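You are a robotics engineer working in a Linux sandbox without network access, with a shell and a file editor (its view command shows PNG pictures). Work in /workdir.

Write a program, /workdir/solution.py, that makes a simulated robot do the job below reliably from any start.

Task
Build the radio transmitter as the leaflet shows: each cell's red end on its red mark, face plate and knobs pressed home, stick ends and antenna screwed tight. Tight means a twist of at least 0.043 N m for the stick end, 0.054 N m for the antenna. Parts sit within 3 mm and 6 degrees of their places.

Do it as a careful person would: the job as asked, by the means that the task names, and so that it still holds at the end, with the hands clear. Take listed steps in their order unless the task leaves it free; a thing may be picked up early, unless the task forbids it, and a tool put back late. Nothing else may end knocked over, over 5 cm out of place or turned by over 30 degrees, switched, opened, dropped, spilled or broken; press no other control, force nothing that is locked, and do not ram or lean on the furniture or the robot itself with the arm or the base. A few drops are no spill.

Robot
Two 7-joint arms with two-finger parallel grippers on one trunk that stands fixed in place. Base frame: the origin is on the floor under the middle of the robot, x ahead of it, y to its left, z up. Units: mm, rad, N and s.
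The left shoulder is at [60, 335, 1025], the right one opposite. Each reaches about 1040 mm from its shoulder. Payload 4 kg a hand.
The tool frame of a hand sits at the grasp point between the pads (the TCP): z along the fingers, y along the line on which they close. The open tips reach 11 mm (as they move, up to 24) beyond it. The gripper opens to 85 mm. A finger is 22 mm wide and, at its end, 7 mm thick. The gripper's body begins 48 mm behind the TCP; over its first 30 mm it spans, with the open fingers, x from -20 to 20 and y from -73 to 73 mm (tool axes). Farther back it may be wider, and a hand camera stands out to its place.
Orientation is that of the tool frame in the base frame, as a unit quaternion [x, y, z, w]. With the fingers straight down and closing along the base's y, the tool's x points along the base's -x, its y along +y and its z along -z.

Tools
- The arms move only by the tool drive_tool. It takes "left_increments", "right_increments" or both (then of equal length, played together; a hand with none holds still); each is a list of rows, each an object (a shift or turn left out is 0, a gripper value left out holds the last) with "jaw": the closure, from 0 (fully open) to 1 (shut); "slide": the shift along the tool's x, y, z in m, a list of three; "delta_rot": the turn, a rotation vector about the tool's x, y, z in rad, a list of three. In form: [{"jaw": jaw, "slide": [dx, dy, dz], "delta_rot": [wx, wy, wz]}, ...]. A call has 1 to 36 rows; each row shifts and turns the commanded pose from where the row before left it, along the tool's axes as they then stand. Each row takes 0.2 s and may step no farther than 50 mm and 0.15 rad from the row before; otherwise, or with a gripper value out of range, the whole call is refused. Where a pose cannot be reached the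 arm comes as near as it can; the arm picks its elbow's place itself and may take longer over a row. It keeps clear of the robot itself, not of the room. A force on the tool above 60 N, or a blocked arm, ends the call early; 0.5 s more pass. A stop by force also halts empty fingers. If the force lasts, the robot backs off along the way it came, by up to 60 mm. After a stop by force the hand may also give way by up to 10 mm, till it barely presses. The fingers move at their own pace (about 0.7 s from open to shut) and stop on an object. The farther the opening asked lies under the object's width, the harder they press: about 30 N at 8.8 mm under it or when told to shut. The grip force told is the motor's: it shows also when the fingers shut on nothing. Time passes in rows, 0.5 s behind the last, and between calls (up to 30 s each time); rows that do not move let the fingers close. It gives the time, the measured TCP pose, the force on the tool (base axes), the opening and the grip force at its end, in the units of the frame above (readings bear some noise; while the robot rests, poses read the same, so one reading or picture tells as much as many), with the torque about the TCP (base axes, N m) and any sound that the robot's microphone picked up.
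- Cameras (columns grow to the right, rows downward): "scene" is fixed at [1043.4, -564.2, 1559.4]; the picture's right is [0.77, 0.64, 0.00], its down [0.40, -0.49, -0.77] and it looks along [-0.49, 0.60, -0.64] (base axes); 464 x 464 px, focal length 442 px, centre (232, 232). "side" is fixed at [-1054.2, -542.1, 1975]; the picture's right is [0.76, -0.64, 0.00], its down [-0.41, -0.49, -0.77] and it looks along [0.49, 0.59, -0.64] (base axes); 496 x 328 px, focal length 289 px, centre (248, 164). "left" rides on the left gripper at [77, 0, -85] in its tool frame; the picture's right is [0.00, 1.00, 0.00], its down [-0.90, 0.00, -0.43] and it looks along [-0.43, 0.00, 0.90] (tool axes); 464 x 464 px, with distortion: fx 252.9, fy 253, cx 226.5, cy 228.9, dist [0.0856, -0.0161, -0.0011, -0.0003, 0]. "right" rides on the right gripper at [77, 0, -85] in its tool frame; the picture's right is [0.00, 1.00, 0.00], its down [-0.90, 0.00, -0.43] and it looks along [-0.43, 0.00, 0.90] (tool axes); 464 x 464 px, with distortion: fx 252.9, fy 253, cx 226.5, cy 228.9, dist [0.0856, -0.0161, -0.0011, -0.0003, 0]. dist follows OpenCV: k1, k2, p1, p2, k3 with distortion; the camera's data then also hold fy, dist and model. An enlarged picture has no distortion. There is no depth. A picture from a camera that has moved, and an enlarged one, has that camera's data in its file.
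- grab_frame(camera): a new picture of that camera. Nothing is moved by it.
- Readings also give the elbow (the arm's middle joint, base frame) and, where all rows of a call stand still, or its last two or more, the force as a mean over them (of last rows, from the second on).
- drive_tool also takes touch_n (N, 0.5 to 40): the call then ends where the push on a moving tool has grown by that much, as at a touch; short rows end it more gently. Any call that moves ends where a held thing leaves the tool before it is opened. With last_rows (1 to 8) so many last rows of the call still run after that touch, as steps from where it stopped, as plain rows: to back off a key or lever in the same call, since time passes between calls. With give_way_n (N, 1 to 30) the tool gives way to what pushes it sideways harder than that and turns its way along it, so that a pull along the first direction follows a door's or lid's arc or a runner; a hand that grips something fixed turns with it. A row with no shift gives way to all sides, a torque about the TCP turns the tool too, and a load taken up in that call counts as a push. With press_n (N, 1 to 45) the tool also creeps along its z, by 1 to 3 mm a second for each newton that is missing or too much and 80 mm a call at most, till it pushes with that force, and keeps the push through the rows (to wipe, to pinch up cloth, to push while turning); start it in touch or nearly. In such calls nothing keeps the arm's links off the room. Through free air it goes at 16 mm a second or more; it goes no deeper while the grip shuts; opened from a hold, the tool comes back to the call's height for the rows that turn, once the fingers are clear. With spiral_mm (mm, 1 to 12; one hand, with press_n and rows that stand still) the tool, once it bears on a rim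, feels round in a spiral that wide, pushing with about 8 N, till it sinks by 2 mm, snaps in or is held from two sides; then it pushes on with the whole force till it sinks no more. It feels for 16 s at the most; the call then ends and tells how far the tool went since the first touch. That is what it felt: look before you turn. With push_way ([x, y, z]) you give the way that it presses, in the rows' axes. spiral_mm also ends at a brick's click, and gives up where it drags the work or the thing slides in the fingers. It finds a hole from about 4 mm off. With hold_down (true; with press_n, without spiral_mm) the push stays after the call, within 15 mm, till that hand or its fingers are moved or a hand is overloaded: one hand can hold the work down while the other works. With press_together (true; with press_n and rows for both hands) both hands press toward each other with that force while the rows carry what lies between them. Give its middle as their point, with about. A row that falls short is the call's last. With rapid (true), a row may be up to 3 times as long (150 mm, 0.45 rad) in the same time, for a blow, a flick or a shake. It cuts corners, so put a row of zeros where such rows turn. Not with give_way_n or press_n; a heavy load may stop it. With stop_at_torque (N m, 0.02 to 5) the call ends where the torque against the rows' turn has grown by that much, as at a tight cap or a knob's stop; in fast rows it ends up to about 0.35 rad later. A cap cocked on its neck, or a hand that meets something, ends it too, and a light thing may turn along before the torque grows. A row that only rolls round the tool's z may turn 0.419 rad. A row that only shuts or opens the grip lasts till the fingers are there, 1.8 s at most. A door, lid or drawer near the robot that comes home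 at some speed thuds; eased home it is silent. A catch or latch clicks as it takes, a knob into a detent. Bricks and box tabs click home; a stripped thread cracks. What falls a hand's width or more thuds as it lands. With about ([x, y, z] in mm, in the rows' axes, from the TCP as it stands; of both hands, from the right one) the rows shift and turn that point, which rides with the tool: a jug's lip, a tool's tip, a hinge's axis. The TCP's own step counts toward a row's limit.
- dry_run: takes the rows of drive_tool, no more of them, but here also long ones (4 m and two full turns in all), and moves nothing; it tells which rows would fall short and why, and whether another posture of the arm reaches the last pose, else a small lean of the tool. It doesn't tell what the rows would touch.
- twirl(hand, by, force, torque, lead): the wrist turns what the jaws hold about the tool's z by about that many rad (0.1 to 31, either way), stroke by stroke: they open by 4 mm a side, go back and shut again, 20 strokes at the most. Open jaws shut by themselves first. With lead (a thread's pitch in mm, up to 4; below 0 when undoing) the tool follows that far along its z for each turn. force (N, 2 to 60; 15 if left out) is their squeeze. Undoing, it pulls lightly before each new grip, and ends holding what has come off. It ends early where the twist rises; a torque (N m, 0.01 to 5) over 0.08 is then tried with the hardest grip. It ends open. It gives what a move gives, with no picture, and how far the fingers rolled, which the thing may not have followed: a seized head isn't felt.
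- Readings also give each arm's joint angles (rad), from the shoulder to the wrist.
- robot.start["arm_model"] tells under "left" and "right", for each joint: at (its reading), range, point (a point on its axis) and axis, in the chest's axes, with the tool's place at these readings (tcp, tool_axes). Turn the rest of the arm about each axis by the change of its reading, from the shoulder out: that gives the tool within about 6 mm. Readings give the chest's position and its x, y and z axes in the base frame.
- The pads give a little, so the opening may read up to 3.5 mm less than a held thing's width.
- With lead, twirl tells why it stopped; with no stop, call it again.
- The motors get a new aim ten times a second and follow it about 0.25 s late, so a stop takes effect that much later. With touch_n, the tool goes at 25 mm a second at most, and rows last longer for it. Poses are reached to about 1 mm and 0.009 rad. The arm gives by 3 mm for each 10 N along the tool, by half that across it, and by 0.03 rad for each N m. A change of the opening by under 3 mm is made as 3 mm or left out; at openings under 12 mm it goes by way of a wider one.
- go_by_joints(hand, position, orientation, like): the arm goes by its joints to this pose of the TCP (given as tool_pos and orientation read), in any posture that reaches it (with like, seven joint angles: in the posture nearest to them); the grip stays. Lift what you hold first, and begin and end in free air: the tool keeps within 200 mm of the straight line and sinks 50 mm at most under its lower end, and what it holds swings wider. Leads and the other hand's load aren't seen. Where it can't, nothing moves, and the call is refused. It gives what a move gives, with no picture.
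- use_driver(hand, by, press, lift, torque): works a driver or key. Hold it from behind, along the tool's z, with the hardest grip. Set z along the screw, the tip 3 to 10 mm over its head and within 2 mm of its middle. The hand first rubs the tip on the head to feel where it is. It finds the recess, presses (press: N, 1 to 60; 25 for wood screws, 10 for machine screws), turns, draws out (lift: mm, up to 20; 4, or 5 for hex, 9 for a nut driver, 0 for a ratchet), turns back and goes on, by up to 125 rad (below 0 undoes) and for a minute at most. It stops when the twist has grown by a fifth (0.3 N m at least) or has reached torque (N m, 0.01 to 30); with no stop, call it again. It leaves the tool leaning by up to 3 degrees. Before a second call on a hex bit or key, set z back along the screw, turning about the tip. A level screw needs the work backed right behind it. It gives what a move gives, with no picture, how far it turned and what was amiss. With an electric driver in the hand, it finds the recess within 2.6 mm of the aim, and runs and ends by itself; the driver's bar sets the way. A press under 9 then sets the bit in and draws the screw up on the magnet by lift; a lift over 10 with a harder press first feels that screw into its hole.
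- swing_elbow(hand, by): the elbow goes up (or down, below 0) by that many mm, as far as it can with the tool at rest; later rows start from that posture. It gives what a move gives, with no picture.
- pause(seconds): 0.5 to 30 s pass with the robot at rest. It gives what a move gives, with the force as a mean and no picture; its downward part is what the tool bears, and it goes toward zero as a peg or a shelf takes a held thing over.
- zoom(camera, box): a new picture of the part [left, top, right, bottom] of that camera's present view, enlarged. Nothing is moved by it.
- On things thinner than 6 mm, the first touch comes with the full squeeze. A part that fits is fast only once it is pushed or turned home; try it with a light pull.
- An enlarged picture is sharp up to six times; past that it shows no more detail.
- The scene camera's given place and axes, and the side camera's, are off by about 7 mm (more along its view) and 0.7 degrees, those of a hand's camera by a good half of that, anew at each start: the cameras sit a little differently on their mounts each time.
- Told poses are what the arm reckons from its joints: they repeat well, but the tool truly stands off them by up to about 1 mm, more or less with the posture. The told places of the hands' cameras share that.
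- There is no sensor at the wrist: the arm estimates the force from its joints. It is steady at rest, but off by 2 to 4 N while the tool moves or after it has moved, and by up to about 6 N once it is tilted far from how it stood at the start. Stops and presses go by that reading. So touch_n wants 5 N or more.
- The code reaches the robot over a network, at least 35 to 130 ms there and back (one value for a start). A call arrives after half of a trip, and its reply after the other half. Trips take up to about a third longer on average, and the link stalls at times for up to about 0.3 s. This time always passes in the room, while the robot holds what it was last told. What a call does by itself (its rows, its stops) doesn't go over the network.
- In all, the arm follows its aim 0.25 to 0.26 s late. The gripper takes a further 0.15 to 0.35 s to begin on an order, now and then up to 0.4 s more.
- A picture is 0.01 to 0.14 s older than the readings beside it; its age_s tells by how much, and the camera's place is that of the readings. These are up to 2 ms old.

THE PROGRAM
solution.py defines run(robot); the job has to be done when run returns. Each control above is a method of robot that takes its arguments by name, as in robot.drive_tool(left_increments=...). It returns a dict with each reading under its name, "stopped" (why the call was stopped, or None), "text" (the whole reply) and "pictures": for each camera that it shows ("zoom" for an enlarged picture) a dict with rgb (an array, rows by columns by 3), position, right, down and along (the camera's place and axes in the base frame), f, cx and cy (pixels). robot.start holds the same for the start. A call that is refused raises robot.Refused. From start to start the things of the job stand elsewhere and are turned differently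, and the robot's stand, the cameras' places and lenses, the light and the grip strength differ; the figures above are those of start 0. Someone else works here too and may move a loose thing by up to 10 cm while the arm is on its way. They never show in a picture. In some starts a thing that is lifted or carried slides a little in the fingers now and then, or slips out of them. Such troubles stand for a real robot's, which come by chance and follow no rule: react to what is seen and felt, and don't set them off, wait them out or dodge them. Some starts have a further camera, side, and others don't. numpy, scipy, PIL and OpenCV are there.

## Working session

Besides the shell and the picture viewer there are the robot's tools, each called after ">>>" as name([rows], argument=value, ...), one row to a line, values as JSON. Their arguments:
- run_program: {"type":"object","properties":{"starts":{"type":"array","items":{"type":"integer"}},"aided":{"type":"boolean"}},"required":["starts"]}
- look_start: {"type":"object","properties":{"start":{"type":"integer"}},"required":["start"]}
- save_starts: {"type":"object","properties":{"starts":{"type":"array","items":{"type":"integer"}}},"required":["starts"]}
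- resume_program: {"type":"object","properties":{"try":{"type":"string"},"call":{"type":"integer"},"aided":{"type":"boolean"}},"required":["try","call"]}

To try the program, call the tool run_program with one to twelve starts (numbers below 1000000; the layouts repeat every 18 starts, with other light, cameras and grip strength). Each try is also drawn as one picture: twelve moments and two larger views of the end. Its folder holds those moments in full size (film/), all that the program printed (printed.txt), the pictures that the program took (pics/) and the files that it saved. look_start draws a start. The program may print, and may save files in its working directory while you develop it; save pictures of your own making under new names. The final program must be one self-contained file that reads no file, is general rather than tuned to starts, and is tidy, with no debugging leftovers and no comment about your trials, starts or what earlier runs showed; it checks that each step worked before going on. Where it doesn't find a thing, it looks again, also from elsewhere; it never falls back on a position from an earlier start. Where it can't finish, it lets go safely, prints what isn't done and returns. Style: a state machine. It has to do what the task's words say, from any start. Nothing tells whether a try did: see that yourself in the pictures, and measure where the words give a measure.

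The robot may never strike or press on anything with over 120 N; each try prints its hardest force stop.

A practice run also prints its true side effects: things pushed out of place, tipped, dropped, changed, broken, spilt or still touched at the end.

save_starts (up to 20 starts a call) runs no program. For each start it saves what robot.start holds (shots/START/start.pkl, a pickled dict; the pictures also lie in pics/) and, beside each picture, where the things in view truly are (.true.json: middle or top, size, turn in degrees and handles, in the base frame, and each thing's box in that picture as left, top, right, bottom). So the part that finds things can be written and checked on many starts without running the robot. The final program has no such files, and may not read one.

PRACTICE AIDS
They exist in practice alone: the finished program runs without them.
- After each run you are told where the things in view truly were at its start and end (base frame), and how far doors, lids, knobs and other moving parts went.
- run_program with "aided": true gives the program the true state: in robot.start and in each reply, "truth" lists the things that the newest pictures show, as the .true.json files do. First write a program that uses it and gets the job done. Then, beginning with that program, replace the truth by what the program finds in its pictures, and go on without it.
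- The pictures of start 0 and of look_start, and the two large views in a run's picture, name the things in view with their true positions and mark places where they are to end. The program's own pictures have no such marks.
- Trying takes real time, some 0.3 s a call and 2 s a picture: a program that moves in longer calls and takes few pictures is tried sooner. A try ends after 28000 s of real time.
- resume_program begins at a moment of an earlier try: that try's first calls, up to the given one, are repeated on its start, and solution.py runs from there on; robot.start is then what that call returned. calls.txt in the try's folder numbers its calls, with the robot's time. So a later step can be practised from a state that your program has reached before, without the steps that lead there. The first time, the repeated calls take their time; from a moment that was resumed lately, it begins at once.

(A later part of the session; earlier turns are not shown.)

>>> run_program(starts=[1,2,3,4,5,6,7,8,9,10,11,12], aided=true)

```text
start 1: the program crashed; ended at 144 s after 73 calls; force stops 0; side effects: tx radio is still touched; picture: runs/022_start1/film.png
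truly, at the start (base frame, mm): stick gimbal middle [736.0, -82.0, 778.0], turned 32.0 degrees; stick gimbal middle [806.0, -167.0, 778.0], turned -31.0 degrees; radio module middle [726.0, -208.0, 762.0], turned -30.0 degrees; display module middle [699.0, -144.0, 765.0], turned -8.0 degrees; round cell middle [570.0, -154.0, 761.0], turned 0.0 degrees; round cell middle [570.0, -216.0, 761.0], turned -180.0 degrees; stick end middle [565.0, 0.0, 759.0], turned 52.0 degrees; stick end middle [533.0, -118.0, 759.0], turned 107.0 degrees; trim knob middle [529.0, 323.0, 760.0], turned -123.0 degrees; trim knob middle [592.0, 187.0, 760.0], turned -162.0 degrees; face plate middle [710.0, 250.0, 774.0], turned -90.0 degrees; menu knob middle [533.0, 108.0, 760.0], turned -136.0 degrees; antenna middle [780.0, -227.0, 796.0], turned -90.0 degrees; folded teal t-shirt middle [638.0, -385.0, 771.0], turned -89.0 degrees; folded teal t-shirt middle [647.0, -392.0, 750.0], turned -91.0 degrees; transmitter building board middle [665.0, 45.0, 752.0], turned -90.0 degrees
truly, at the end (base frame, mm): stick gimbal middle [736.0, -82.0, 778.0], turned 31.0 degrees; stick gimbal middle [806.0, -167.0, 778.0], turned -31.0 degrees; radio module middle [713.0, 43.0, 767.0], turned 90.0 degrees; display module middle [699.0, -144.0, 765.0], turned -8.0 degrees; round cell middle [570.0, -154.0, 761.0], turned 0.0 degrees; round cell middle [570.0, -216.0, 761.0], turned 180.0 degrees; stick end middle [568.0, -2.0, 759.0], turned -30.0 degrees; stick end middle [537.0, -117.0, 759.0], turned 24.0 degrees; trim knob middle [529.0, 323.0, 760.0], turned -123.0 degrees; trim knob middle [592.0, 187.0, 760.0], turned -162.0 degrees; face plate middle [710.0, 250.0, 774.0], turned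 -90.0 degrees; menu knob middle [533.0, 108.0, 760.0], turned -136.0 degrees; antenna middle [780.0, -227.0, 796.0], turned -90.0 degrees; transmitter case middle [684.0, 44.0, 775.0], turned -90.0 degrees; transmitter building board middle [665.0, 45.0, 752.0], turned -90.0 degrees; gear grease jar middle [590.0, 420.0, 769.0], turned -90.0 degrees
Traceback (most recent call last):
  File "solution.py", line 1861, in run
    try: _run(Recorder(robot))
         ~~~~^^^^^^^^^^^^^^^^^
  File "solution.py", line 1779, in run
    Job(robot).run()
    ~~~~~~~~~~~~~~^^
  File "solution.py", line 1417, in run
    state = getattr(self, state.name.lower())()
  File "solution.py", line 1823, in g
    try: return f(s)
                ~^^^
  File "solution.py", line 1639, in insert
    arm.press(12, spiral_mm=4)
    ~~~~~~~~~^^^^^^^^^^^^^^^^^
  File "solution.py", line 677, in press
    self.jump(self.pose, self.joints)
    ~~~~~~~~~^^^^^^^^^^^^^^^^^^^^^^^^
  File "solution.py", line 1816, in g
    r=f(*a,**k); after(r,*a,**k); return r
                 ~~~~~^^^^^^^^^^
TypeError: <lambda>() takes 3 positional arguments but 4 were given

start 2: the program crashed; ended at 212 s after 136 calls; force stops 0; side effects: tx gimbal0 is still touched; picture: runs/022_start2/film.png
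truly, at the start (base frame, mm): stick gimbal middle [830.0, -77.0, 774.0], turned 131.0 degrees; stick gimbal middle [708.0, -202.0, 778.0], turned 155.0 degrees; radio module middle [632.0, -189.0, 762.0], turned 174.0 degrees; display module middle [700.0, -115.0, 765.0], turned -93.0 degrees; round cell middle [570.0, -154.0, 761.0], turned 0.0 degrees; round cell middle [570.0, -216.0, 761.0], turned -180.0 degrees; stick end middle [564.0, -64.0, 759.0], turned 66.0 degrees; stick end middle [801.0, -140.0, 759.0], turned 26.0 degrees; trim knob middle [537.0, 368.0, 748.0], turned 0.0 degrees; trim knob middle [528.0, 197.0, 760.0], turned 60.0 degrees; face plate middle [710.0, 250.0, 774.0], turned -90.0 degrees; menu knob middle [521.0, -2.0, 760.0], turned 96.0 degrees; antenna middle [780.0, -227.0, 796.0], turned -90.0 degrees; gear grease jar middle [590.0, 420.0, 769.0], turned -90.0 degrees; transmitter building board middle [665.0, 45.0, 752.0], turned -90.0 degrees; transmitter case middle [685.0, 45.0, 775.0], turned -90.0 degrees
truly, at the end (base frame, mm): stick gimbal middle [716.0, 91.0, 782.0], turned -180.0 degrees; stick gimbal middle [708.0, -202.0, 778.0], turned 155.0 degrees; radio module middle [715.0, 45.0, 766.0], turned -90.0 degrees; display module middle [700.0, -115.0, 765.0], turned -93.0 degrees; round cell middle [570.0, -154.0, 761.0], turned 0.0 degrees; round cell middle [570.0, -216.0, 761.0], turned 180.0 degrees; stick end middle [564.0, -64.0, 759.0], turned 66.0 degrees; stick end middle [801.0, -140.0, 759.0], turned 26.0 degrees; trim knob middle [537.0, 368.0, 748.0], turned 0.0 degrees; trim knob middle [528.0, 197.0, 760.0], turned 60.0 degrees; face plate middle [710.0, 250.0, 774.0], turned -90.0 degrees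; menu knob middle [521.0, -2.0, 760.0], turned 96.0 degrees; antenna middle [780.0, -227.0, 796.0], turned -90.0 degrees; transmitter case middle [686.0, 45.0, 775.0], turned -90.0 degrees; transmitter building board middle [665.0, 45.0, 752.0], turned -90.0 degrees; folded teal t-shirt middle [638.0, -385.0, 771.0], turned -89.0 degrees
Traceback (most recent call last):
  File "solution.py", line 1861, in run
    try: _run(Recorder(robot))
         ~~~~^^^^^^^^^^^^^^^^^
  File "solution.py", line 1779, in run
    Job(robot).run()
    ~~~~~~~~~~~~~~^^
  File "solution.py", line 1417, in run
    state = getattr(self, state.name.lower())()
  File "solution.py", line 1823, in g
    try: return f(s)
                ~^^^
  File "solution.py", line 1639, in insert
    arm.press(12, spiral_mm=4)
    ~~~~~~~~~^^^^^^^^^^^^^^^^^
  File "solution.py", line 677, in press
    self.jump(self.pose, self.joints)
    ~~~~~~~~~^^^^^^^^^^^^^^^^^^^^^^^^
  File "solution.py", line 1816, in g
    r=f(*a,**k); after(r,*a,**k); return r
                 ~~~~~^^^^^^^^^^
TypeError: <lambda>() takes 3 positional arguments but 4 were given

start 3: the program crashed; ended at 408 s after 243 calls; force stops 0; side effects: tx face is still touched; picture: runs/022_start3/film.png
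truly, at the start (base frame, mm): stick gimbal middle [835.0, 2.0, 773.0], turned 49.0 degrees; stick gimbal middle [792.0, -119.0, 778.0], turned 35.0 degrees; radio module middle [688.0, -192.0, 762.0], turned 41.0 degrees; display module middle [700.0, -115.0, 765.0], turned -93.0 degrees; round cell middle [570.0, -154.0, 761.0], turned 0.0 degrees; round cell middle [570.0, -216.0, 761.0], turned -180.0 degrees; stick end middle [582.0, -85.0, 759.0], turned -114.0 degrees; stick end middle [634.0, -241.0, 759.0], turned -17.0 degrees; trim knob middle [575.0, 340.0, 760.0], turned -30.0 degrees; trim knob middle [565.0, 252.0, 760.0], turned -90.0 degrees; face plate middle [710.0, 250.0, 774.0], turned -90.0 degrees; menu knob middle [556.0, 32.0, 760.0], turned 169.0 degrees; antenna middle [780.0, -227.0, 796.0], turned -90.0 degrees; transmitter building board middle [665.0, 45.0, 752.0], turned -90.0 degrees; transmitter case middle [685.0, 45.0, 775.0], turned -90.0 degrees; folded teal t-shirt middle [638.0, -385.0, 771.0], turned -89.0 degrees
truly, at the end (base frame, mm): stick gimbal middle [716.0, 91.0, 782.0], turned 180.0 degrees; stick gimbal middle [716.0, -3.0, 782.0], turned 90.0 degrees; radio module middle [716.0, 44.0, 766.0], turned -90.0 degrees; display module middle [621.0, 49.0, 769.0], turned -90.0 degrees; round cell middle [666.0, 83.0, 771.0], turned -90.0 degrees; round cell middle [665.0, 4.0, 771.0], turned -91.0 degrees; stick end middle [578.0, -84.0, 759.0], turned 164.0 degrees; stick end middle [633.0, -245.0, 759.0], turned -99.0 degrees; trim knob middle [575.0, 340.0, 760.0], turned -30.0 degrees; trim knob middle [565.0, 252.0, 760.0], turned -90.0 degrees; face plate middle [686.0, 44.0, 796.0], turned -90.0 degrees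; menu knob middle [556.0, 32.0, 760.0], turned 169.0 degrees; antenna middle [780.0, -227.0, 796.0], turned -90.0 degrees; transmitter case middle [686.0, 44.0, 775.0], turned -90.0 degrees; transmitter building board middle [665.0, 45.0, 752.0], turned -90.0 degrees; folded teal t-shirt middle [638.0, -385.0, 771.0], turned -89.0 degrees
Traceback (most recent call last):
  File "solution.py", line 1861, in run
    try: _run(Recorder(robot))
         ~~~~^^^^^^^^^^^^^^^^^
  File "solution.py", line 1779, in run
    Job(robot).run()
    ~~~~~~~~~~~~~~^^
  File "solution.py", line 1417, in run
    state = getattr(self, state.name.lower())()
  File "solution.py", line 1823, in g
    try: return f(s)
                ~^^^
  File "solution.py", line 1647, in insert
    self.step.fastened = kind.fastening == 'set' or (kind.fastening == 'press' and arm.snaps_under(16, 22))
                                                                                   ~~~~~~~~~~~~~~~^^^^^^^^
  File "solution.py", line 685, in snaps_under
    self.press(force)
    ~~~~~~~~~~^^^^^^^
  File "solution.py", line 677, in press
    self.jump(self.pose, self.joints)
    ~~~~~~~~~^^^^^^^^^^^^^^^^^^^^^^^^
  File "solution.py", line 1816, in g
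    r=f(*a,**k); after(r,*a,**k); return r
                 ~~~~~^^^^^^^^^^
TypeError: <lambda>() takes 3 positional arguments but 4 were given

start 4: the program crashed; ended at 377 s after 227 calls; force stops 0; side effects: tx face is still touched; picture: runs/022_start4/film.png
truly, at the start (base frame, mm): stick gimbal middle [574.0, -102.0, 778.0], turned -99.0 degrees; stick gimbal middle [765.0, -170.0, 778.0], turned -94.0 degrees; radio module middle [652.0, -187.0, 762.0], turned -106.0 degrees; display module middle [658.0, -117.0, 765.0], turned 79.0 degrees; round cell middle [570.0, -154.0, 761.0], turned 0.0 degrees; round cell middle [570.0, -216.0, 761.0], turned -180.0 degrees; stick end middle [588.0, 204.0, 759.0], turned 175.0 degrees; stick end middle [833.0, -159.0, 747.0], turned -26.0 degrees; trim knob middle [522.0, 332.0, 760.0], turned 176.0 degrees; trim knob middle [523.0, 278.0, 760.0], turned -127.0 degrees; face plate middle [710.0, 250.0, 774.0], turned -90.0 degrees; menu knob middle [545.0, 186.0, 760.0], turned -54.0 degrees; antenna middle [780.0, -227.0, 796.0], turned -90.0 degrees; gear grease jar middle [590.0, 420.0, 769.0], turned -90.0 degrees; canopy polish bottle middle [665.0, 420.0, 789.0], turned -90.0 degrees; transmitter building board middle [665.0, 45.0, 752.0], turned -90.0 degrees
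truly, at the end (base frame, mm): stick gimbal middle [715.0, 91.0, 782.0], turned 0.0 degrees; stick gimbal middle [715.0, -3.0, 782.0], turned 0.0 degrees; radio module middle [715.0, 44.0, 766.0], turned 90.0 degrees; display module middle [621.0, 49.0, 769.0], turned 90.0 degrees; round cell middle [664.0, 83.0, 771.0], turned -90.0 degrees; round cell middle [665.0, 4.0, 771.0], turned -90.0 degrees; stick end middle [588.0, 204.0, 759.0], turned 175.0 degrees; stick end middle [833.0, -159.0, 747.0], turned -26.0 degrees; trim knob middle [522.0, 332.0, 760.0], turned 176.0 degrees; trim knob middle [523.0, 278.0, 760.0], turned -127.0 degrees; face plate middle [686.0, 44.0, 796.0], turned -90.0 degrees; menu knob middle [545.0, 186.0, 760.0], turned -54.0 degrees; antenna middle [780.0, -227.0, 796.0], turned -90.0 degrees; transmitter case middle [685.0, 44.0, 775.0], turned -90.0 degrees; transmitter building board middle [665.0, 45.0, 752.0], turned -90.0 degrees; transmitter leaflet middle [942.0, 71.0, 873.0], turned -93.0 degrees
Traceback (most recent call last):
  File "solution.py", line 1861, in run
    try: _run(Recorder(robot))
         ~~~~^^^^^^^^^^^^^^^^^
  File "solution.py", line 1779, in run
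    Job(robot).run()
    ~~~~~~~~~~~~~~^^
  File "solution.py", line 1417, in run
    state = getattr(self, state.name.lower())()
  File "solution.py", line 1823, in g
    try: return f(s)
                ~^^^
  File "solution.py", line 1647, in insert
    self.step.fastened = kind.fastening == 'set' or (kind.fastening == 'press' and arm.snaps_under(16, 22))
                                                                                   ~~~~~~~~~~~~~~~^^^^^^^^
  File "solution.py", line 685, in snaps_under
    self.press(force)
    ~~~~~~~~~~^^^^^^^
  File "solution.py", line 677, in press
    self.jump(self.pose, self.joints)
    ~~~~~~~~~^^^^^^^^^^^^^^^^^^^^^^^^
  File "solution.py", line 1816, in g
    r=f(*a,**k); after(r,*a,**k); return r
                 ~~~~~^^^^^^^^^^
TypeError: <lambda>() takes 3 positional arguments but 4 were given

start 5: the program crashed; ended at 417 s after 267 calls; force stops 0; side effects: tx face is still touched; picture: runs/022_start5/film.png
truly, at the start (base frame, mm): stick gimbal middle [497.0, 48.0, 772.0], turned 95.0 degrees; stick gimbal middle [806.0, -178.0, 778.0], turned 4.0 degrees; radio module middle [638.0, -140.0, 762.0], turned -16.0 degrees; display module middle [699.0, -149.0, 765.0], turned -99.0 degrees; round cell middle [570.0, -154.0, 761.0], turned 0.0 degrees; round cell middle [570.0, -216.0, 761.0], turned -180.0 degrees; stick end middle [558.0, 4.0, 759.0], turned 164.0 degrees; stick end middle [632.0, -211.0, 759.0], turned -173.0 degrees; trim knob middle [570.0, 355.0, 748.0], turned -159.0 degrees; trim knob middle [541.0, 270.0, 760.0], turned 139.0 degrees; face plate middle [710.0, 250.0, 774.0], turned -90.0 degrees; menu knob middle [543.0, 161.0, 760.0], turned 158.0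 degrees; antenna middle [780.0, -227.0, 796.0], turned -90.0 degrees; folded teal t-shirt middle [638.0, -385.0, 771.0], turned -89.0 degrees; folded teal t-shirt middle [647.0, -392.0, 750.0], turned -91.0 degrees; gear grease jar middle [590.0, 420.0, 769.0], turned -90.0 degrees
truly, at the end (base frame, mm): stick gimbal middle [715.0, 93.0, 782.0], turned -180.0 degrees; stick gimbal middle [716.0, -2.0, 782.0], turned 90.0 degrees; radio module middle [715.0, 45.0, 766.0], turned -90.0 degrees; display module middle [621.0, 50.0, 769.0], turned -90.0 degrees; round cell middle [664.0, 86.0, 771.0], turned -90.0 degrees; stick end middle [558.0, 3.0, 759.0], turned 164.0 degrees; stick end middle [632.0, -211.0, 759.0], turned -173.0 degrees; trim knob middle [570.0, 355.0, 748.0], turned -159.0 degrees; trim knob middle [541.0, 270.0, 760.0], turned 139.0 degrees; face plate middle [686.0, 45.0, 796.0], turned -90.0 degrees; menu knob middle [543.0, 161.0, 760.0], turned 158.0 degrees; antenna middle [560.0, -83.0, 796.0], turned -151.0 degrees; transmitter case middle [685.0, 45.0, 775.0], turned -90.0 degrees; transmitter building board middle [665.0, 45.0, 752.0], turned -90.0 degrees; folded teal t-shirt middle [638.0, -385.0, 771.0], turned -89.0 degrees; transmitter leaflet middle [1004.0, 92.0, 873.0], turned -94.0 degrees
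inspect: the stick gimbal is not where it was
Traceback (most recent call last):
  File "solution.py", line 1861, in run
    try: _run(Recorder(robot))
         ~~~~^^^^^^^^^^^^^^^^^
  File "solution.py", line 1779, in run
    Job(robot).run()
    ~~~~~~~~~~~~~~^^
  File "solution.py", line 1417, in run
    state = getattr(self, state.name.lower())()
  File "solution.py", line 1823, in g
    try: return f(s)
                ~^^^
  File "solution.py", line 1647, in insert
    self.step.fastened = kind.fastening == 'set' or (kind.fastening == 'press' and arm.snaps_under(16, 22))
                                                                                   ~~~~~~~~~~~~~~~^^^^^^^^
  File "solution.py", line 685, in snaps_under
    self.press(force)
    ~~~~~~~~~~^^^^^^^
  File "solution.py", line 677, in press
    self.jump(self.pose, self.joints)
    ~~~~~~~~~^^^^^^^^^^^^^^^^^^^^^^^^
  File "solution.py", line 1816, in g
    r=f(*a,**k); after(r,*a,**k); return r
                 ~~~~~^^^^^^^^^^
TypeError: <lambda>() takes 3 positional arguments but 4 were given

start 6: the program crashed; ended at 376 s after 227 calls; force stops 0; side effects: tx gimbal1 is still touched; picture: runs/022_start6/film.png
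truly, at the start (base frame, mm): stick gimbal middle [580.0, -105.0, 778.0], turned 80.0 degrees; stick gimbal middle [835.0, -152.0, 772.0], turned 2.0 degrees; radio module middle [737.0, -213.0, 762.0], turned 101.0 degrees; display module middle [637.0, -163.0, 765.0], turned -102.0 degrees; round cell middle [570.0, -154.0, 761.0], turned 0.0 degrees; round cell middle [570.0, -216.0, 761.0], turned -180.0 degrees; stick end middle [747.0, -115.0, 759.0], turned -13.0 degrees; stick end middle [701.0, -170.0, 759.0], turned 168.0 degrees; trim knob middle [532.0, 342.0, 760.0], turned -135.0 degrees; trim knob middle [549.0, 193.0, 760.0], turned -35.0 degrees; face plate middle [710.0, 250.0, 774.0], turned -90.0 degrees; menu knob middle [554.0, 101.0, 760.0], turned -177.0 degrees; antenna middle [780.0, -227.0, 796.0], turned -90.0 degrees; transmitter building board middle [665.0, 45.0, 752.0], turned -90.0 degrees; transmitter case middle [685.0, 45.0, 775.0], turned -90.0 degrees; folded teal t-shirt middle [638.0, -385.0, 771.0], turned -89.0 degrees
truly, at the end (base frame, mm): stick gimbal middle [715.0, 82.0, 784.0], turned 180.0 degrees; stick gimbal middle [713.0, -5.0, 798.0], turned 91.0 degrees; radio module middle [714.0, 35.0, 770.0], turned 90.0 degrees; display module middle [637.0, -163.0, 765.0], turned -102.0 degrees; round cell middle [570.0, -154.0, 761.0], turned 0.0 degrees; round cell middle [570.0, -216.0, 761.0], turned 180.0 degrees; stick end middle [701.0, -170.0, 759.0], turned 168.0 degrees; trim knob middle [532.0, 342.0, 760.0], turned -135.0 degrees; trim knob middle [549.0, 193.0, 760.0], turned -35.0 degrees; face plate middle [710.0, 250.0, 774.0], turned -90.0 degrees; menu knob middle [554.0, 101.0, 760.0], turned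 -177.0 degrees; antenna middle [780.0, -227.0, 796.0], turned -90.0 degrees; transmitter case middle [684.0, 35.0, 779.0], turned -90.0 degrees; transmitter building board middle [665.0, 45.0, 752.0], turned -90.0 degrees; folded teal t-shirt middle [638.0, -385.0, 771.0], turned -89.0 degrees; transmitter leaflet middle [1014.0, 69.0, 873.0], turned -79.0 degrees
carry: the stick gimbal has slid too far in the fingers
insert: the left arm stopped in row 4 (left hand): the held thing left the tool; the commanded pose is now the measured one
inspect: the stick gimbal is not where it was
Traceback (most recent call last):
  File "solution.py", line 1861, in run
    try: _run(Recorder(robot))
         ~~~~^^^^^^^^^^^^^^^^^
  File "solution.py", line 1779, in run
    Job(robot).run()
    ~~~~~~~~~~~~~~^^
  File "solution.py", line 1417, in run
    state = getattr(self, state.name.lower())()
  File "solution.py", line 1823, in g
    try: return f(s)
                ~^^^
  File "solution.py", line 1639, in insert
    arm.press(12, spiral_mm=4)
    ~~~~~~~~~^^^^^^^^^^^^^^^^^
  File "solution.py", line 677, in press
    self.jump(self.pose, self.joints)
    ~~~~~~~~~^^^^^^^^^^^^^^^^^^^^^^^^
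  File "solution.py", line 1816, in g
    r=f(*a,**k); after(r,*a,**k); return r
                 ~~~~~^^^^^^^^^^
TypeError: <lambda>() takes 3 positional arguments but 4 were given

start 7: the program crashed; ended at 432 s after 253 calls; force stops 0; side effects: tx face is still touched; picture: runs/022_start7/film.png
truly, at the start (base frame, mm): stick gimbal middle [530.0, 90.0, 778.0], turned 95.0 degrees; stick gimbal middle [765.0, -170.0, 778.0], turned -94.0 degrees; radio module middle [839.0, -155.0, 751.0], turned 15.0 degrees; display module middle [719.0, -225.0, 765.0], turned -12.0 degrees; round cell middle [570.0, -154.0, 761.0], turned 0.0 degrees; round cell middle [570.0, -216.0, 761.0], turned -180.0 degrees; stick end middle [507.0, 170.0, 747.0], turned -175.0 degrees; stick end middle [660.0, -184.0, 759.0], turned -138.0 degrees; trim knob middle [497.0, 309.0, 748.0], turned 90.0 degrees; trim knob middle [530.0, 269.0, 760.0], turned -173.0 degrees; face plate middle [710.0, 250.0, 774.0], turned -90.0 degrees; menu knob middle [842.0, 70.0, 748.0], turned 31.0 degrees; antenna middle [780.0, -227.0, 796.0], turned -90.0 degrees; transmitter case middle [685.0, 45.0, 775.0], turned -90.0 degrees; transmitter building board middle [665.0, 45.0, 752.0], turned -90.0 degrees; gear grease jar middle [590.0, 420.0, 769.0], turned -90.0 degrees
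truly, at the end (base frame, mm): stick gimbal middle [716.0, 92.0, 782.0], turned 90.0 degrees; stick gimbal middle [716.0, -2.0, 782.0], turned 0.0 degrees; radio module middle [716.0, 44.0, 766.0], turned -90.0 degrees; display module middle [621.0, 50.0, 769.0], turned 90.0 degrees; round cell middle [665.0, 86.0, 771.0], turned -90.0 degrees; round cell middle [665.0, 4.0, 771.0], turned -91.0 degrees; stick end middle [507.0, 170.0, 747.0], turned -175.0 degrees; stick end middle [660.0, -184.0, 759.0], turned -138.0 degrees; trim knob middle [497.0, 309.0, 748.0], turned 90.0 degrees; trim knob middle [530.0, 269.0, 760.0], turned -173.0 degrees; face plate middle [686.0, 45.0, 796.0], turned -90.0 degrees; menu knob middle [842.0, 70.0, 748.0], turned 31.0 degrees; antenna middle [780.0, -227.0, 796.0], turned -90.0 degrees; transmitter case middle [686.0, 45.0, 775.0], turned -90.0 degrees; transmitter building board middle [665.0, 45.0, 752.0], turned -90.0 degrees; folded teal t-shirt middle [638.0, -385.0, 771.0], turned -89.0 degrees
Traceback (most recent call last):
  File "solution.py", line 1861, in run
    try: _run(Recorder(robot))
         ~~~~^^^^^^^^^^^^^^^^^
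  File "solution.py", line 1779, in run
    Job(robot).run()
    ~~~~~~~~~~~~~~^^
  File "solution.py", line 1417, in run
    state = getattr(self, state.name.lower())()
  File "solution.py", line 1823, in g
    try: return f(s)
                ~^^^
  File "solution.py", line 1647, in insert
    self.step.fastened = kind.fastening == 'set' or (kind.fastening == 'press' and arm.snaps_under(16, 22))
                                                                                   ~~~~~~~~~~~~~~~^^^^^^^^
  File "solution.py", line 685, in snaps_under
    self.press(force)
    ~~~~~~~~~~^^^^^^^
  File "solution.py", line 677, in press
    self.jump(self.pose, self.joints)
    ~~~~~~~~~^^^^^^^^^^^^^^^^^^^^^^^^
  File "solution.py", line 1816, in g
    r=f(*a,**k); after(r,*a,**k); return r
                 ~~~~~^^^^^^^^^^
TypeError: <lambda>() takes 3 positional arguments but 4 were given

start 8: the program crashed; ended at 283 s after 165 calls; force stops 0; side effects: tx gimbal1 is still touched; picture: runs/022_start8/film.png
truly, at the start (base frame, mm): stick gimbal middle [830.0, -22.0, 774.0], turned 137.0 degrees; stick gimbal middle [710.0, -212.0, 778.0], turned -76.0 degrees; radio module middle [638.0, -233.0, 762.0], turned 133.0 degrees; display module middle [700.0, -115.0, 765.0], turned -93.0 degrees; round cell middle [570.0, -154.0, 761.0], turned 0.0 degrees; round cell middle [570.0, -216.0, 761.0], turned -180.0 degrees; stick end middle [623.0, -100.0, 759.0], turned -34.0 degrees; stick end middle [802.0, -158.0, 759.0], turned 6.0 degrees; trim knob middle [572.0, 328.0, 760.0], turned -180.0 degrees; trim knob middle [534.0, 37.0, 760.0], turned 29.0 degrees; face plate middle [710.0, 250.0, 774.0], turned -90.0 degrees; menu knob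 middle [542.0, 150.0, 760.0], turned 174.0 degrees; antenna middle [780.0, -227.0, 796.0], turned -90.0 degrees; folded teal t-shirt middle [638.0, -385.0, 771.0], turned -89.0 degrees; folded teal t-shirt middle [647.0, -392.0, 750.0], turned -91.0 degrees; transmitter case middle [685.0, 45.0, 775.0], turned -90.0 degrees
truly, at the end (base frame, mm): stick gimbal middle [715.0, 93.0, 782.0], turned -90.0 degrees; stick gimbal middle [716.0, -2.0, 783.0], turned 90.0 degrees; radio module middle [715.0, 46.0, 766.0], turned -90.0 degrees; display module middle [700.0, -115.0, 765.0], turned -93.0 degrees; round cell middle [570.0, -154.0, 761.0], turned 0.0 degrees; round cell middle [570.0, -216.0, 761.0], turned -180.0 degrees; stick end middle [623.0, -100.0, 759.0], turned -34.0 degrees; trim knob middle [572.0, 328.0, 760.0], turned -180.0 degrees; trim knob middle [534.0, 37.0, 760.0], turned 29.0 degrees; face plate middle [710.0, 250.0, 774.0], turned -90.0 degrees; menu knob middle [542.0, 150.0, 760.0], turned 174.0 degrees; antenna middle [780.0, -227.0, 796.0], turned -90.0 degrees; transmitter case middle [686.0, 45.0, 775.0], turned -90.0 degrees; transmitter building board middle [665.0, 45.0, 752.0], turned -90.0 degrees; transmitter leaflet middle [974.0, -32.0, 873.0], turned -88.0 degrees; gear grease jar middle [590.0, 420.0, 769.0], turned -90.0 degrees
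Traceback (most recent call last):
  File "solution.py", line 1861, in run
    try: _run(Recorder(robot))
         ~~~~^^^^^^^^^^^^^^^^^
  File "solution.py", line 1779, in run
    Job(robot).run()
    ~~~~~~~~~~~~~~^^
  File "solution.py", line 1417, in run
    state = getattr(self, state.name.lower())()
  File "solution.py", line 1823, in g
    try: return f(s)
                ~^^^
  File "solution.py", line 1639, in insert
    arm.press(12, spiral_mm=4)
    ~~~~~~~~~^^^^^^^^^^^^^^^^^
  File "solution.py", line 677, in press
    self.jump(self.pose, self.joints)
    ~~~~~~~~~^^^^^^^^^^^^^^^^^^^^^^^^
  File "solution.py", line 1816, in g
    r=f(*a,**k); after(r,*a,**k); return r
                 ~~~~~^^^^^^^^^^
TypeError: <lambda>() takes 3 positional arguments but 4 were given

start 9: the program crashed; ended at 389 s after 252 calls; force stops 0; side effects: tx face is still touched; picture: runs/022_start9/film.png
truly, at the start (base frame, mm): stick gimbal middle [832.0, 33.0, 773.0], turned -143.0 degrees; stick gimbal middle [752.0, -160.0, 778.0], turned 1.0 degrees; radio module middle [659.0, -219.0, 762.0], turned -68.0 degrees; display module middle [700.0, -115.0, 765.0], turned -93.0 degrees; round cell middle [570.0, -154.0, 761.0], turned 0.0 degrees; round cell middle [570.0, -216.0, 761.0], turned -180.0 degrees; stick end middle [507.0, 32.0, 752.0], turned -96.0 degrees; stick end middle [699.0, -177.0, 759.0], turned -96.0 degrees; trim knob middle [528.0, 295.0, 760.0], turned 80.0 degrees; trim knob middle [556.0, 123.0, 760.0], turned 170.0 degrees; face plate middle [710.0, 250.0, 774.0], turned -90.0 degrees; menu knob middle [530.0, -63.0, 760.0], turned 17.0 degrees; antenna middle [780.0, -227.0, 796.0], turned -90.0 degrees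; folded teal t-shirt middle [638.0, -385.0, 771.0], turned -89.0 degrees; transmitter case middle [685.0, 45.0, 775.0], turned -90.0 degrees; transmitter building board middle [665.0, 45.0, 752.0], turned -90.0 degrees
truly, at the end (base frame, mm): stick gimbal middle [716.0, 93.0, 782.0], turned -90.0 degrees; stick gimbal middle [716.0, -1.0, 782.0], turned 90.0 degrees; radio module middle [716.0, 46.0, 766.0], turned 89.0 degrees; display module middle [621.0, 51.0, 769.0], turned -90.0 degrees; round cell middle [665.0, 87.0, 771.0], turned -90.0 degrees; round cell middle [665.0, 6.0, 771.0], turned -90.0 degrees; stick end middle [507.0, 32.0, 752.0], turned -96.0 degrees; stick end middle [699.0, -177.0, 759.0], turned -96.0 degrees; trim knob middle [528.0, 295.0, 760.0], turned 80.0 degrees; trim knob middle [556.0, 123.0, 760.0], turned 170.0 degrees; face plate middle [686.0, 46.0, 796.0], turned -90.0 degrees; menu knob middle [530.0, -63.0, 760.0], turned 17.0 degrees; antenna middle [780.0, -227.0, 796.0], turned -90.0 degrees; transmitter case middle [686.0, 46.0, 775.0], turned -90.0 degrees; transmitter building board middle [665.0, 45.0, 752.0], turned -90.0 degrees; folded teal t-shirt middle [638.0, -385.0, 771.0], turned -89.0 degrees
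Traceback (most recent call last):
  File "solution.py", line 1861, in run
    try: _run(Recorder(robot))
         ~~~~^^^^^^^^^^^^^^^^^
  File "solution.py", line 1779, in run
    Job(robot).run()
    ~~~~~~~~~~~~~~^^
  File "solution.py", line 1417, in run
    state = getattr(self, state.name.lower())()
  File "solution.py", line 1823, in g
    try: return f(s)
                ~^^^
  File "solution.py", line 1647, in insert
    self.step.fastened = kind.fastening == 'set' or (kind.fastening == 'press' and arm.snaps_under(16, 22))
                                                                                   ~~~~~~~~~~~~~~~^^^^^^^^
  File "solution.py", line 685, in snaps_under
    self.press(force)
    ~~~~~~~~~~^^^^^^^
  File "solution.py", line 677, in press
    self.jump(self.pose, self.joints)
    ~~~~~~~~~^^^^^^^^^^^^^^^^^^^^^^^^
  File "solution.py", line 1816, in g
    r=f(*a,**k); after(r,*a,**k); return r
                 ~~~~~^^^^^^^^^^
TypeError: <lambda>() takes 3 positional arguments but 4 were given

start 10: the program crashed; ended at 393 s after 236 calls; force stops 0; side effects: tx face is still touched; picture: runs/022_start10/film.png
truly, at the start (base frame, mm): stick gimbal middle [558.0, -59.0, 778.0], turned 172.0 degrees; stick gimbal middle [781.0, -140.0, 778.0], turned 110.0 degrees; radio module middle [636.0, -123.0, 762.0], turned 88.0 degrees; display module middle [700.0, -115.0, 765.0], turned -93.0 degrees; round cell middle [570.0, -154.0, 761.0], turned 0.0 degrees; round cell middle [570.0, -216.0, 761.0], turned -180.0 degrees; stick end middle [856.0, -29.0, 747.0], turned 47.0 degrees; stick end middle [652.0, -203.0, 759.0], turned -146.0 degrees; trim knob middle [510.0, 351.0, 748.0], turned -128.0 degrees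; face plate middle [710.0, 250.0, 774.0], turned -90.0 degrees; menu knob middle [531.0, 168.0, 760.0], turned -43.0 degrees; antenna middle [780.0, -227.0, 796.0], turned -90.0 degrees; transmitter case middle [685.0, 45.0, 775.0], turned -90.0 degrees; transmitter building board middle [665.0, 45.0, 752.0], turned -90.0 degrees; folded teal t-shirt middle [638.0, -385.0, 771.0], turned -89.0 degrees; folded teal t-shirt middle [647.0, -392.0, 750.0], turned -91.0 degrees
truly, at the end (base frame, mm): stick gimbal middle [715.0, 91.0, 782.0], turned -90.0 degrees; stick gimbal middle [715.0, -2.0, 782.0], turned 90.0 degrees; radio module middle [715.0, 45.0, 766.0], turned 90.0 degrees; display module middle [621.0, 50.0, 769.0], turned -90.0 degrees; round cell middle [664.0, 84.0, 771.0], turned -90.0 degrees; round cell middle [664.0, 4.0, 771.0], turned -90.0 degrees; stick end middle [856.0, -29.0, 747.0], turned 47.0 degrees; stick end middle [650.0, -200.0, 759.0], turned 132.0 degrees; trim knob middle [510.0, 351.0, 748.0], turned -128.0 degrees; face plate middle [685.0, 45.0, 796.0], turned -90.0 degrees; menu knob middle [531.0, 168.0, 760.0], turned -43.0 degrees; antenna middle [780.0, -227.0, 796.0], turned -90.0 degrees; transmitter case middle [685.0, 45.0, 775.0], turned -90.0 degrees; transmitter building board middle [665.0, 45.0, 752.0], turned -90.0 degrees; folded teal t-shirt middle [638.0, -385.0, 771.0], turned -89.0 degrees; folded teal t-shirt middle [647.0, -392.0, 750.0], turned -91.0 degrees
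Traceback (most recent call last):
  File "solution.py", line 1861, in run
    try: _run(Recorder(robot))
         ~~~~^^^^^^^^^^^^^^^^^
  File "solution.py", line 1779, in run
    Job(robot).run()
    ~~~~~~~~~~~~~~^^
  File "solution.py", line 1417, in run
    state = getattr(self, state.name.lower())()
  File "solution.py", line 1823, in g
    try: return f(s)
                ~^^^
  File "solution.py", line 1647, in insert
    self.step.fastened = kind.fastening == 'set' or (kind.fastening == 'press' and arm.snaps_under(16, 22))
                                                                                   ~~~~~~~~~~~~~~~^^^^^^^^
  File "solution.py", line 685, in snaps_under
    self.press(force)
    ~~~~~~~~~~^^^^^^^
  File "solution.py", line 677, in press
    self.jump(self.pose, self.joints)
    ~~~~~~~~~^^^^^^^^^^^^^^^^^^^^^^^^
  File "solution.py", line 1816, in g
    r=f(*a,**k); after(r,*a,**k); return r
                 ~~~~~^^^^^^^^^^
TypeError: <lambda>() takes 3 positional arguments but 4 were given

start 11: the program ran to its end; ended at 752 s after 718 calls; force stops 0; side effects: none; picture: runs/022_start11/film.png
truly, at the start (base frame, mm): stick gimbal middle [839.0, 60.0, 772.0], turned 16.0 degrees; stick gimbal middle [765.0, -170.0, 778.0], turned -94.0 degrees; radio module middle [718.0, -118.0, 762.0], turned 95.0 degrees; display module middle [700.0, -160.0, 765.0], turned 176.0 degrees; round cell middle [570.0, -154.0, 761.0], turned 0.0 degrees; round cell middle [570.0, -216.0, 761.0], turned -180.0 degrees; stick end middle [540.0, -39.0, 759.0], turned -38.0 degrees; stick end middle [605.0, -120.0, 759.0], turned -124.0 degrees; trim knob middle [535.0, 318.0, 760.0], turned -173.0 degrees; trim knob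 middle [557.0, 283.0, 760.0], turned 158.0 degrees; face plate middle [710.0, 250.0, 774.0], turned -90.0 degrees; menu knob middle [557.0, 81.0, 760.0], turned 52.0 degrees; antenna middle [780.0, -227.0, 796.0], turned -90.0 degrees; folded teal t-shirt middle [638.0, -385.0, 771.0], turned -89.0 degrees; folded teal t-shirt middle [647.0, -392.0, 750.0], turned -91.0 degrees; transmitter building board middle [665.0, 45.0, 752.0], turned -90.0 degrees
truly, at the end (base frame, mm): stick gimbal middle [839.0, 60.0, 772.0], turned 16.0 degrees; stick gimbal middle [715.0, 92.0, 782.0], turned 0.0 degrees; radio module middle [716.0, 45.0, 766.0], turned 90.0 degrees; display module middle [700.0, -160.0, 765.0], turned 176.0 degrees; round cell middle [570.0, -154.0, 761.0], turned 0.0 degrees; round cell middle [570.0, -216.0, 761.0], turned -180.0 degrees; stick end middle [540.0, -39.0, 759.0], turned -38.0 degrees; stick end middle [605.0, -120.0, 759.0], turned -124.0 degrees; trim knob middle [535.0, 318.0, 760.0], turned -173.0 degrees; trim knob middle [557.0, 283.0, 760.0], turned 158.0 degrees; face plate middle [710.0, 250.0, 774.0], turned -90.0 degrees; menu knob middle [557.0, 81.0, 760.0], turned 52.0 degrees; antenna middle [780.0, -227.0, 796.0], turned -90.0 degrees; gear grease jar middle [590.0, 420.0, 769.0], turned -90.0 degrees; folded teal t-shirt middle [638.0, -385.0, 771.0], turned -89.0 degrees; canopy polish bottle middle [665.0, 420.0, 789.0], turned -90.0 degrees
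pick: the radio module is not where it was
pick: the stick gimbal is not where it was
survey: the stick gimbal is not to be seen
survey: the stick gimbal is not to be seen
survey: the stick gimbal is not to be seen
survey: the stick gimbal is not to be seen
Not fitted: stick gimbal, cell, cell, display module, face plate, stick end, stick end, menu knob, trim knob, trim knob, antenna

start 12: the program crashed; ended at 373 s after 228 calls; force stops 0; side effects: tx face is still touched; picture: runs/022_start12/film.png
truly, at the start (base frame, mm): stick gimbal middle [522.0, -43.0, 778.0], turned 109.0 degrees; stick gimbal middle [782.0, -265.0, 778.0], turned 56.0 degrees; radio module middle [705.0, -320.0, 762.0], turned -6.0 degrees; display module middle [696.0, -256.0, 765.0], turned 170.0 degrees; round cell middle [570.0, -254.0, 761.0], turned 0.0 degrees; round cell middle [570.0, -316.0, 761.0], turned -180.0 degrees; stick end middle [822.0, -191.0, 752.0], turned -126.0 degrees; stick end middle [633.0, -346.0, 759.0], turned -35.0 degrees; trim knob middle [558.0, 265.0, 748.0], turned -2.0 degrees; trim knob middle [533.0, -155.0, 760.0], turned 46.0 degrees; face plate middle [710.0, 150.0, 774.0], turned -90.0 degrees; menu knob middle [666.0, -171.0, 760.0], turned 103.0 degrees; antenna middle [780.0, -327.0, 796.0], turned -90.0 degrees; folded teal t-shirt middle [638.0, -485.0, 771.0], turned -89.0 degrees; folded teal t-shirt middle [647.0, -492.0, 750.0], turned -91.0 degrees; transmitter building board middle [665.0, -55.0, 752.0], turned -90.0 degrees
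truly, at the end (base frame, mm): stick gimbal middle [715.0, -8.0, 782.0], turned 90.0 degrees; stick gimbal middle [716.0, -102.0, 782.0], turned 180.0 degrees; radio module middle [716.0, -56.0, 766.0], turned 90.0 degrees; display module middle [621.0, -50.0, 769.0], turned -90.0 degrees; round cell middle [665.0, -15.0, 771.0], turned -90.0 degrees; round cell middle [665.0, -95.0, 771.0], turned -90.0 degrees; stick end middle [822.0, -191.0, 752.0], turned -126.0 degrees; stick end middle [633.0, -346.0, 759.0], turned -35.0 degrees; trim knob middle [558.0, 265.0, 748.0], turned -2.0 degrees; trim knob middle [533.0, -155.0, 760.0], turned 46.0 degrees; face plate middle [686.0, -56.0, 796.0], turned -90.0 degrees; menu knob middle [666.0, -171.0, 760.0], turned 103.0 degrees; antenna middle [780.0, -327.0, 796.0], turned -90.0 degrees; transmitter case middle [685.0, -55.0, 775.0], turned -90.0 degrees; transmitter building board middle [665.0, -55.0, 752.0], turned -90.0 degrees; folded teal t-shirt middle [638.0, -485.0, 771.0], turned -89.0 degrees
carry: the cell has slid too far in the fingers
plan: there is no way to take hold of the cell
Traceback (most recent call last):
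  File "solution.py", line 1861, in run
    try: _run(Recorder(robot))
         ~~~~^^^^^^^^^^^^^^^^^
  File "solution.py", line 1779, in run
    Job(robot).run()
    ~~~~~~~~~~~~~~^^
  File "solution.py", line 1417, in run
    state = getattr(self, state.name.lower())()
  File "solution.py", line 1823, in g
    try: return f(s)
                ~^^^
  File "solution.py", line 1647, in insert
    self.step.fastened = kind.fastening == 'set' or (kind.fastening == 'press' and arm.snaps_under(16, 22))
                                                                                   ~~~~~~~~~~~~~~~^^^^^^^^
  File "solution.py", line 685, in snaps_under
    self.press(force)
    ~~~~~~~~~~^^^^^^^
  File "solution.py", line 677, in press
    self.jump(self.pose, self.joints)
    ~~~~~~~~~^^^^^^^^^^^^^^^^^^^^^^^^
  File "solution.py", line 1816, in g
    r=f(*a,**k); after(r,*a,**k); return r
                 ~~~~~^^^^^^^^^^
TypeError: <lambda>() takes 3 positional arguments but 4 were given
```

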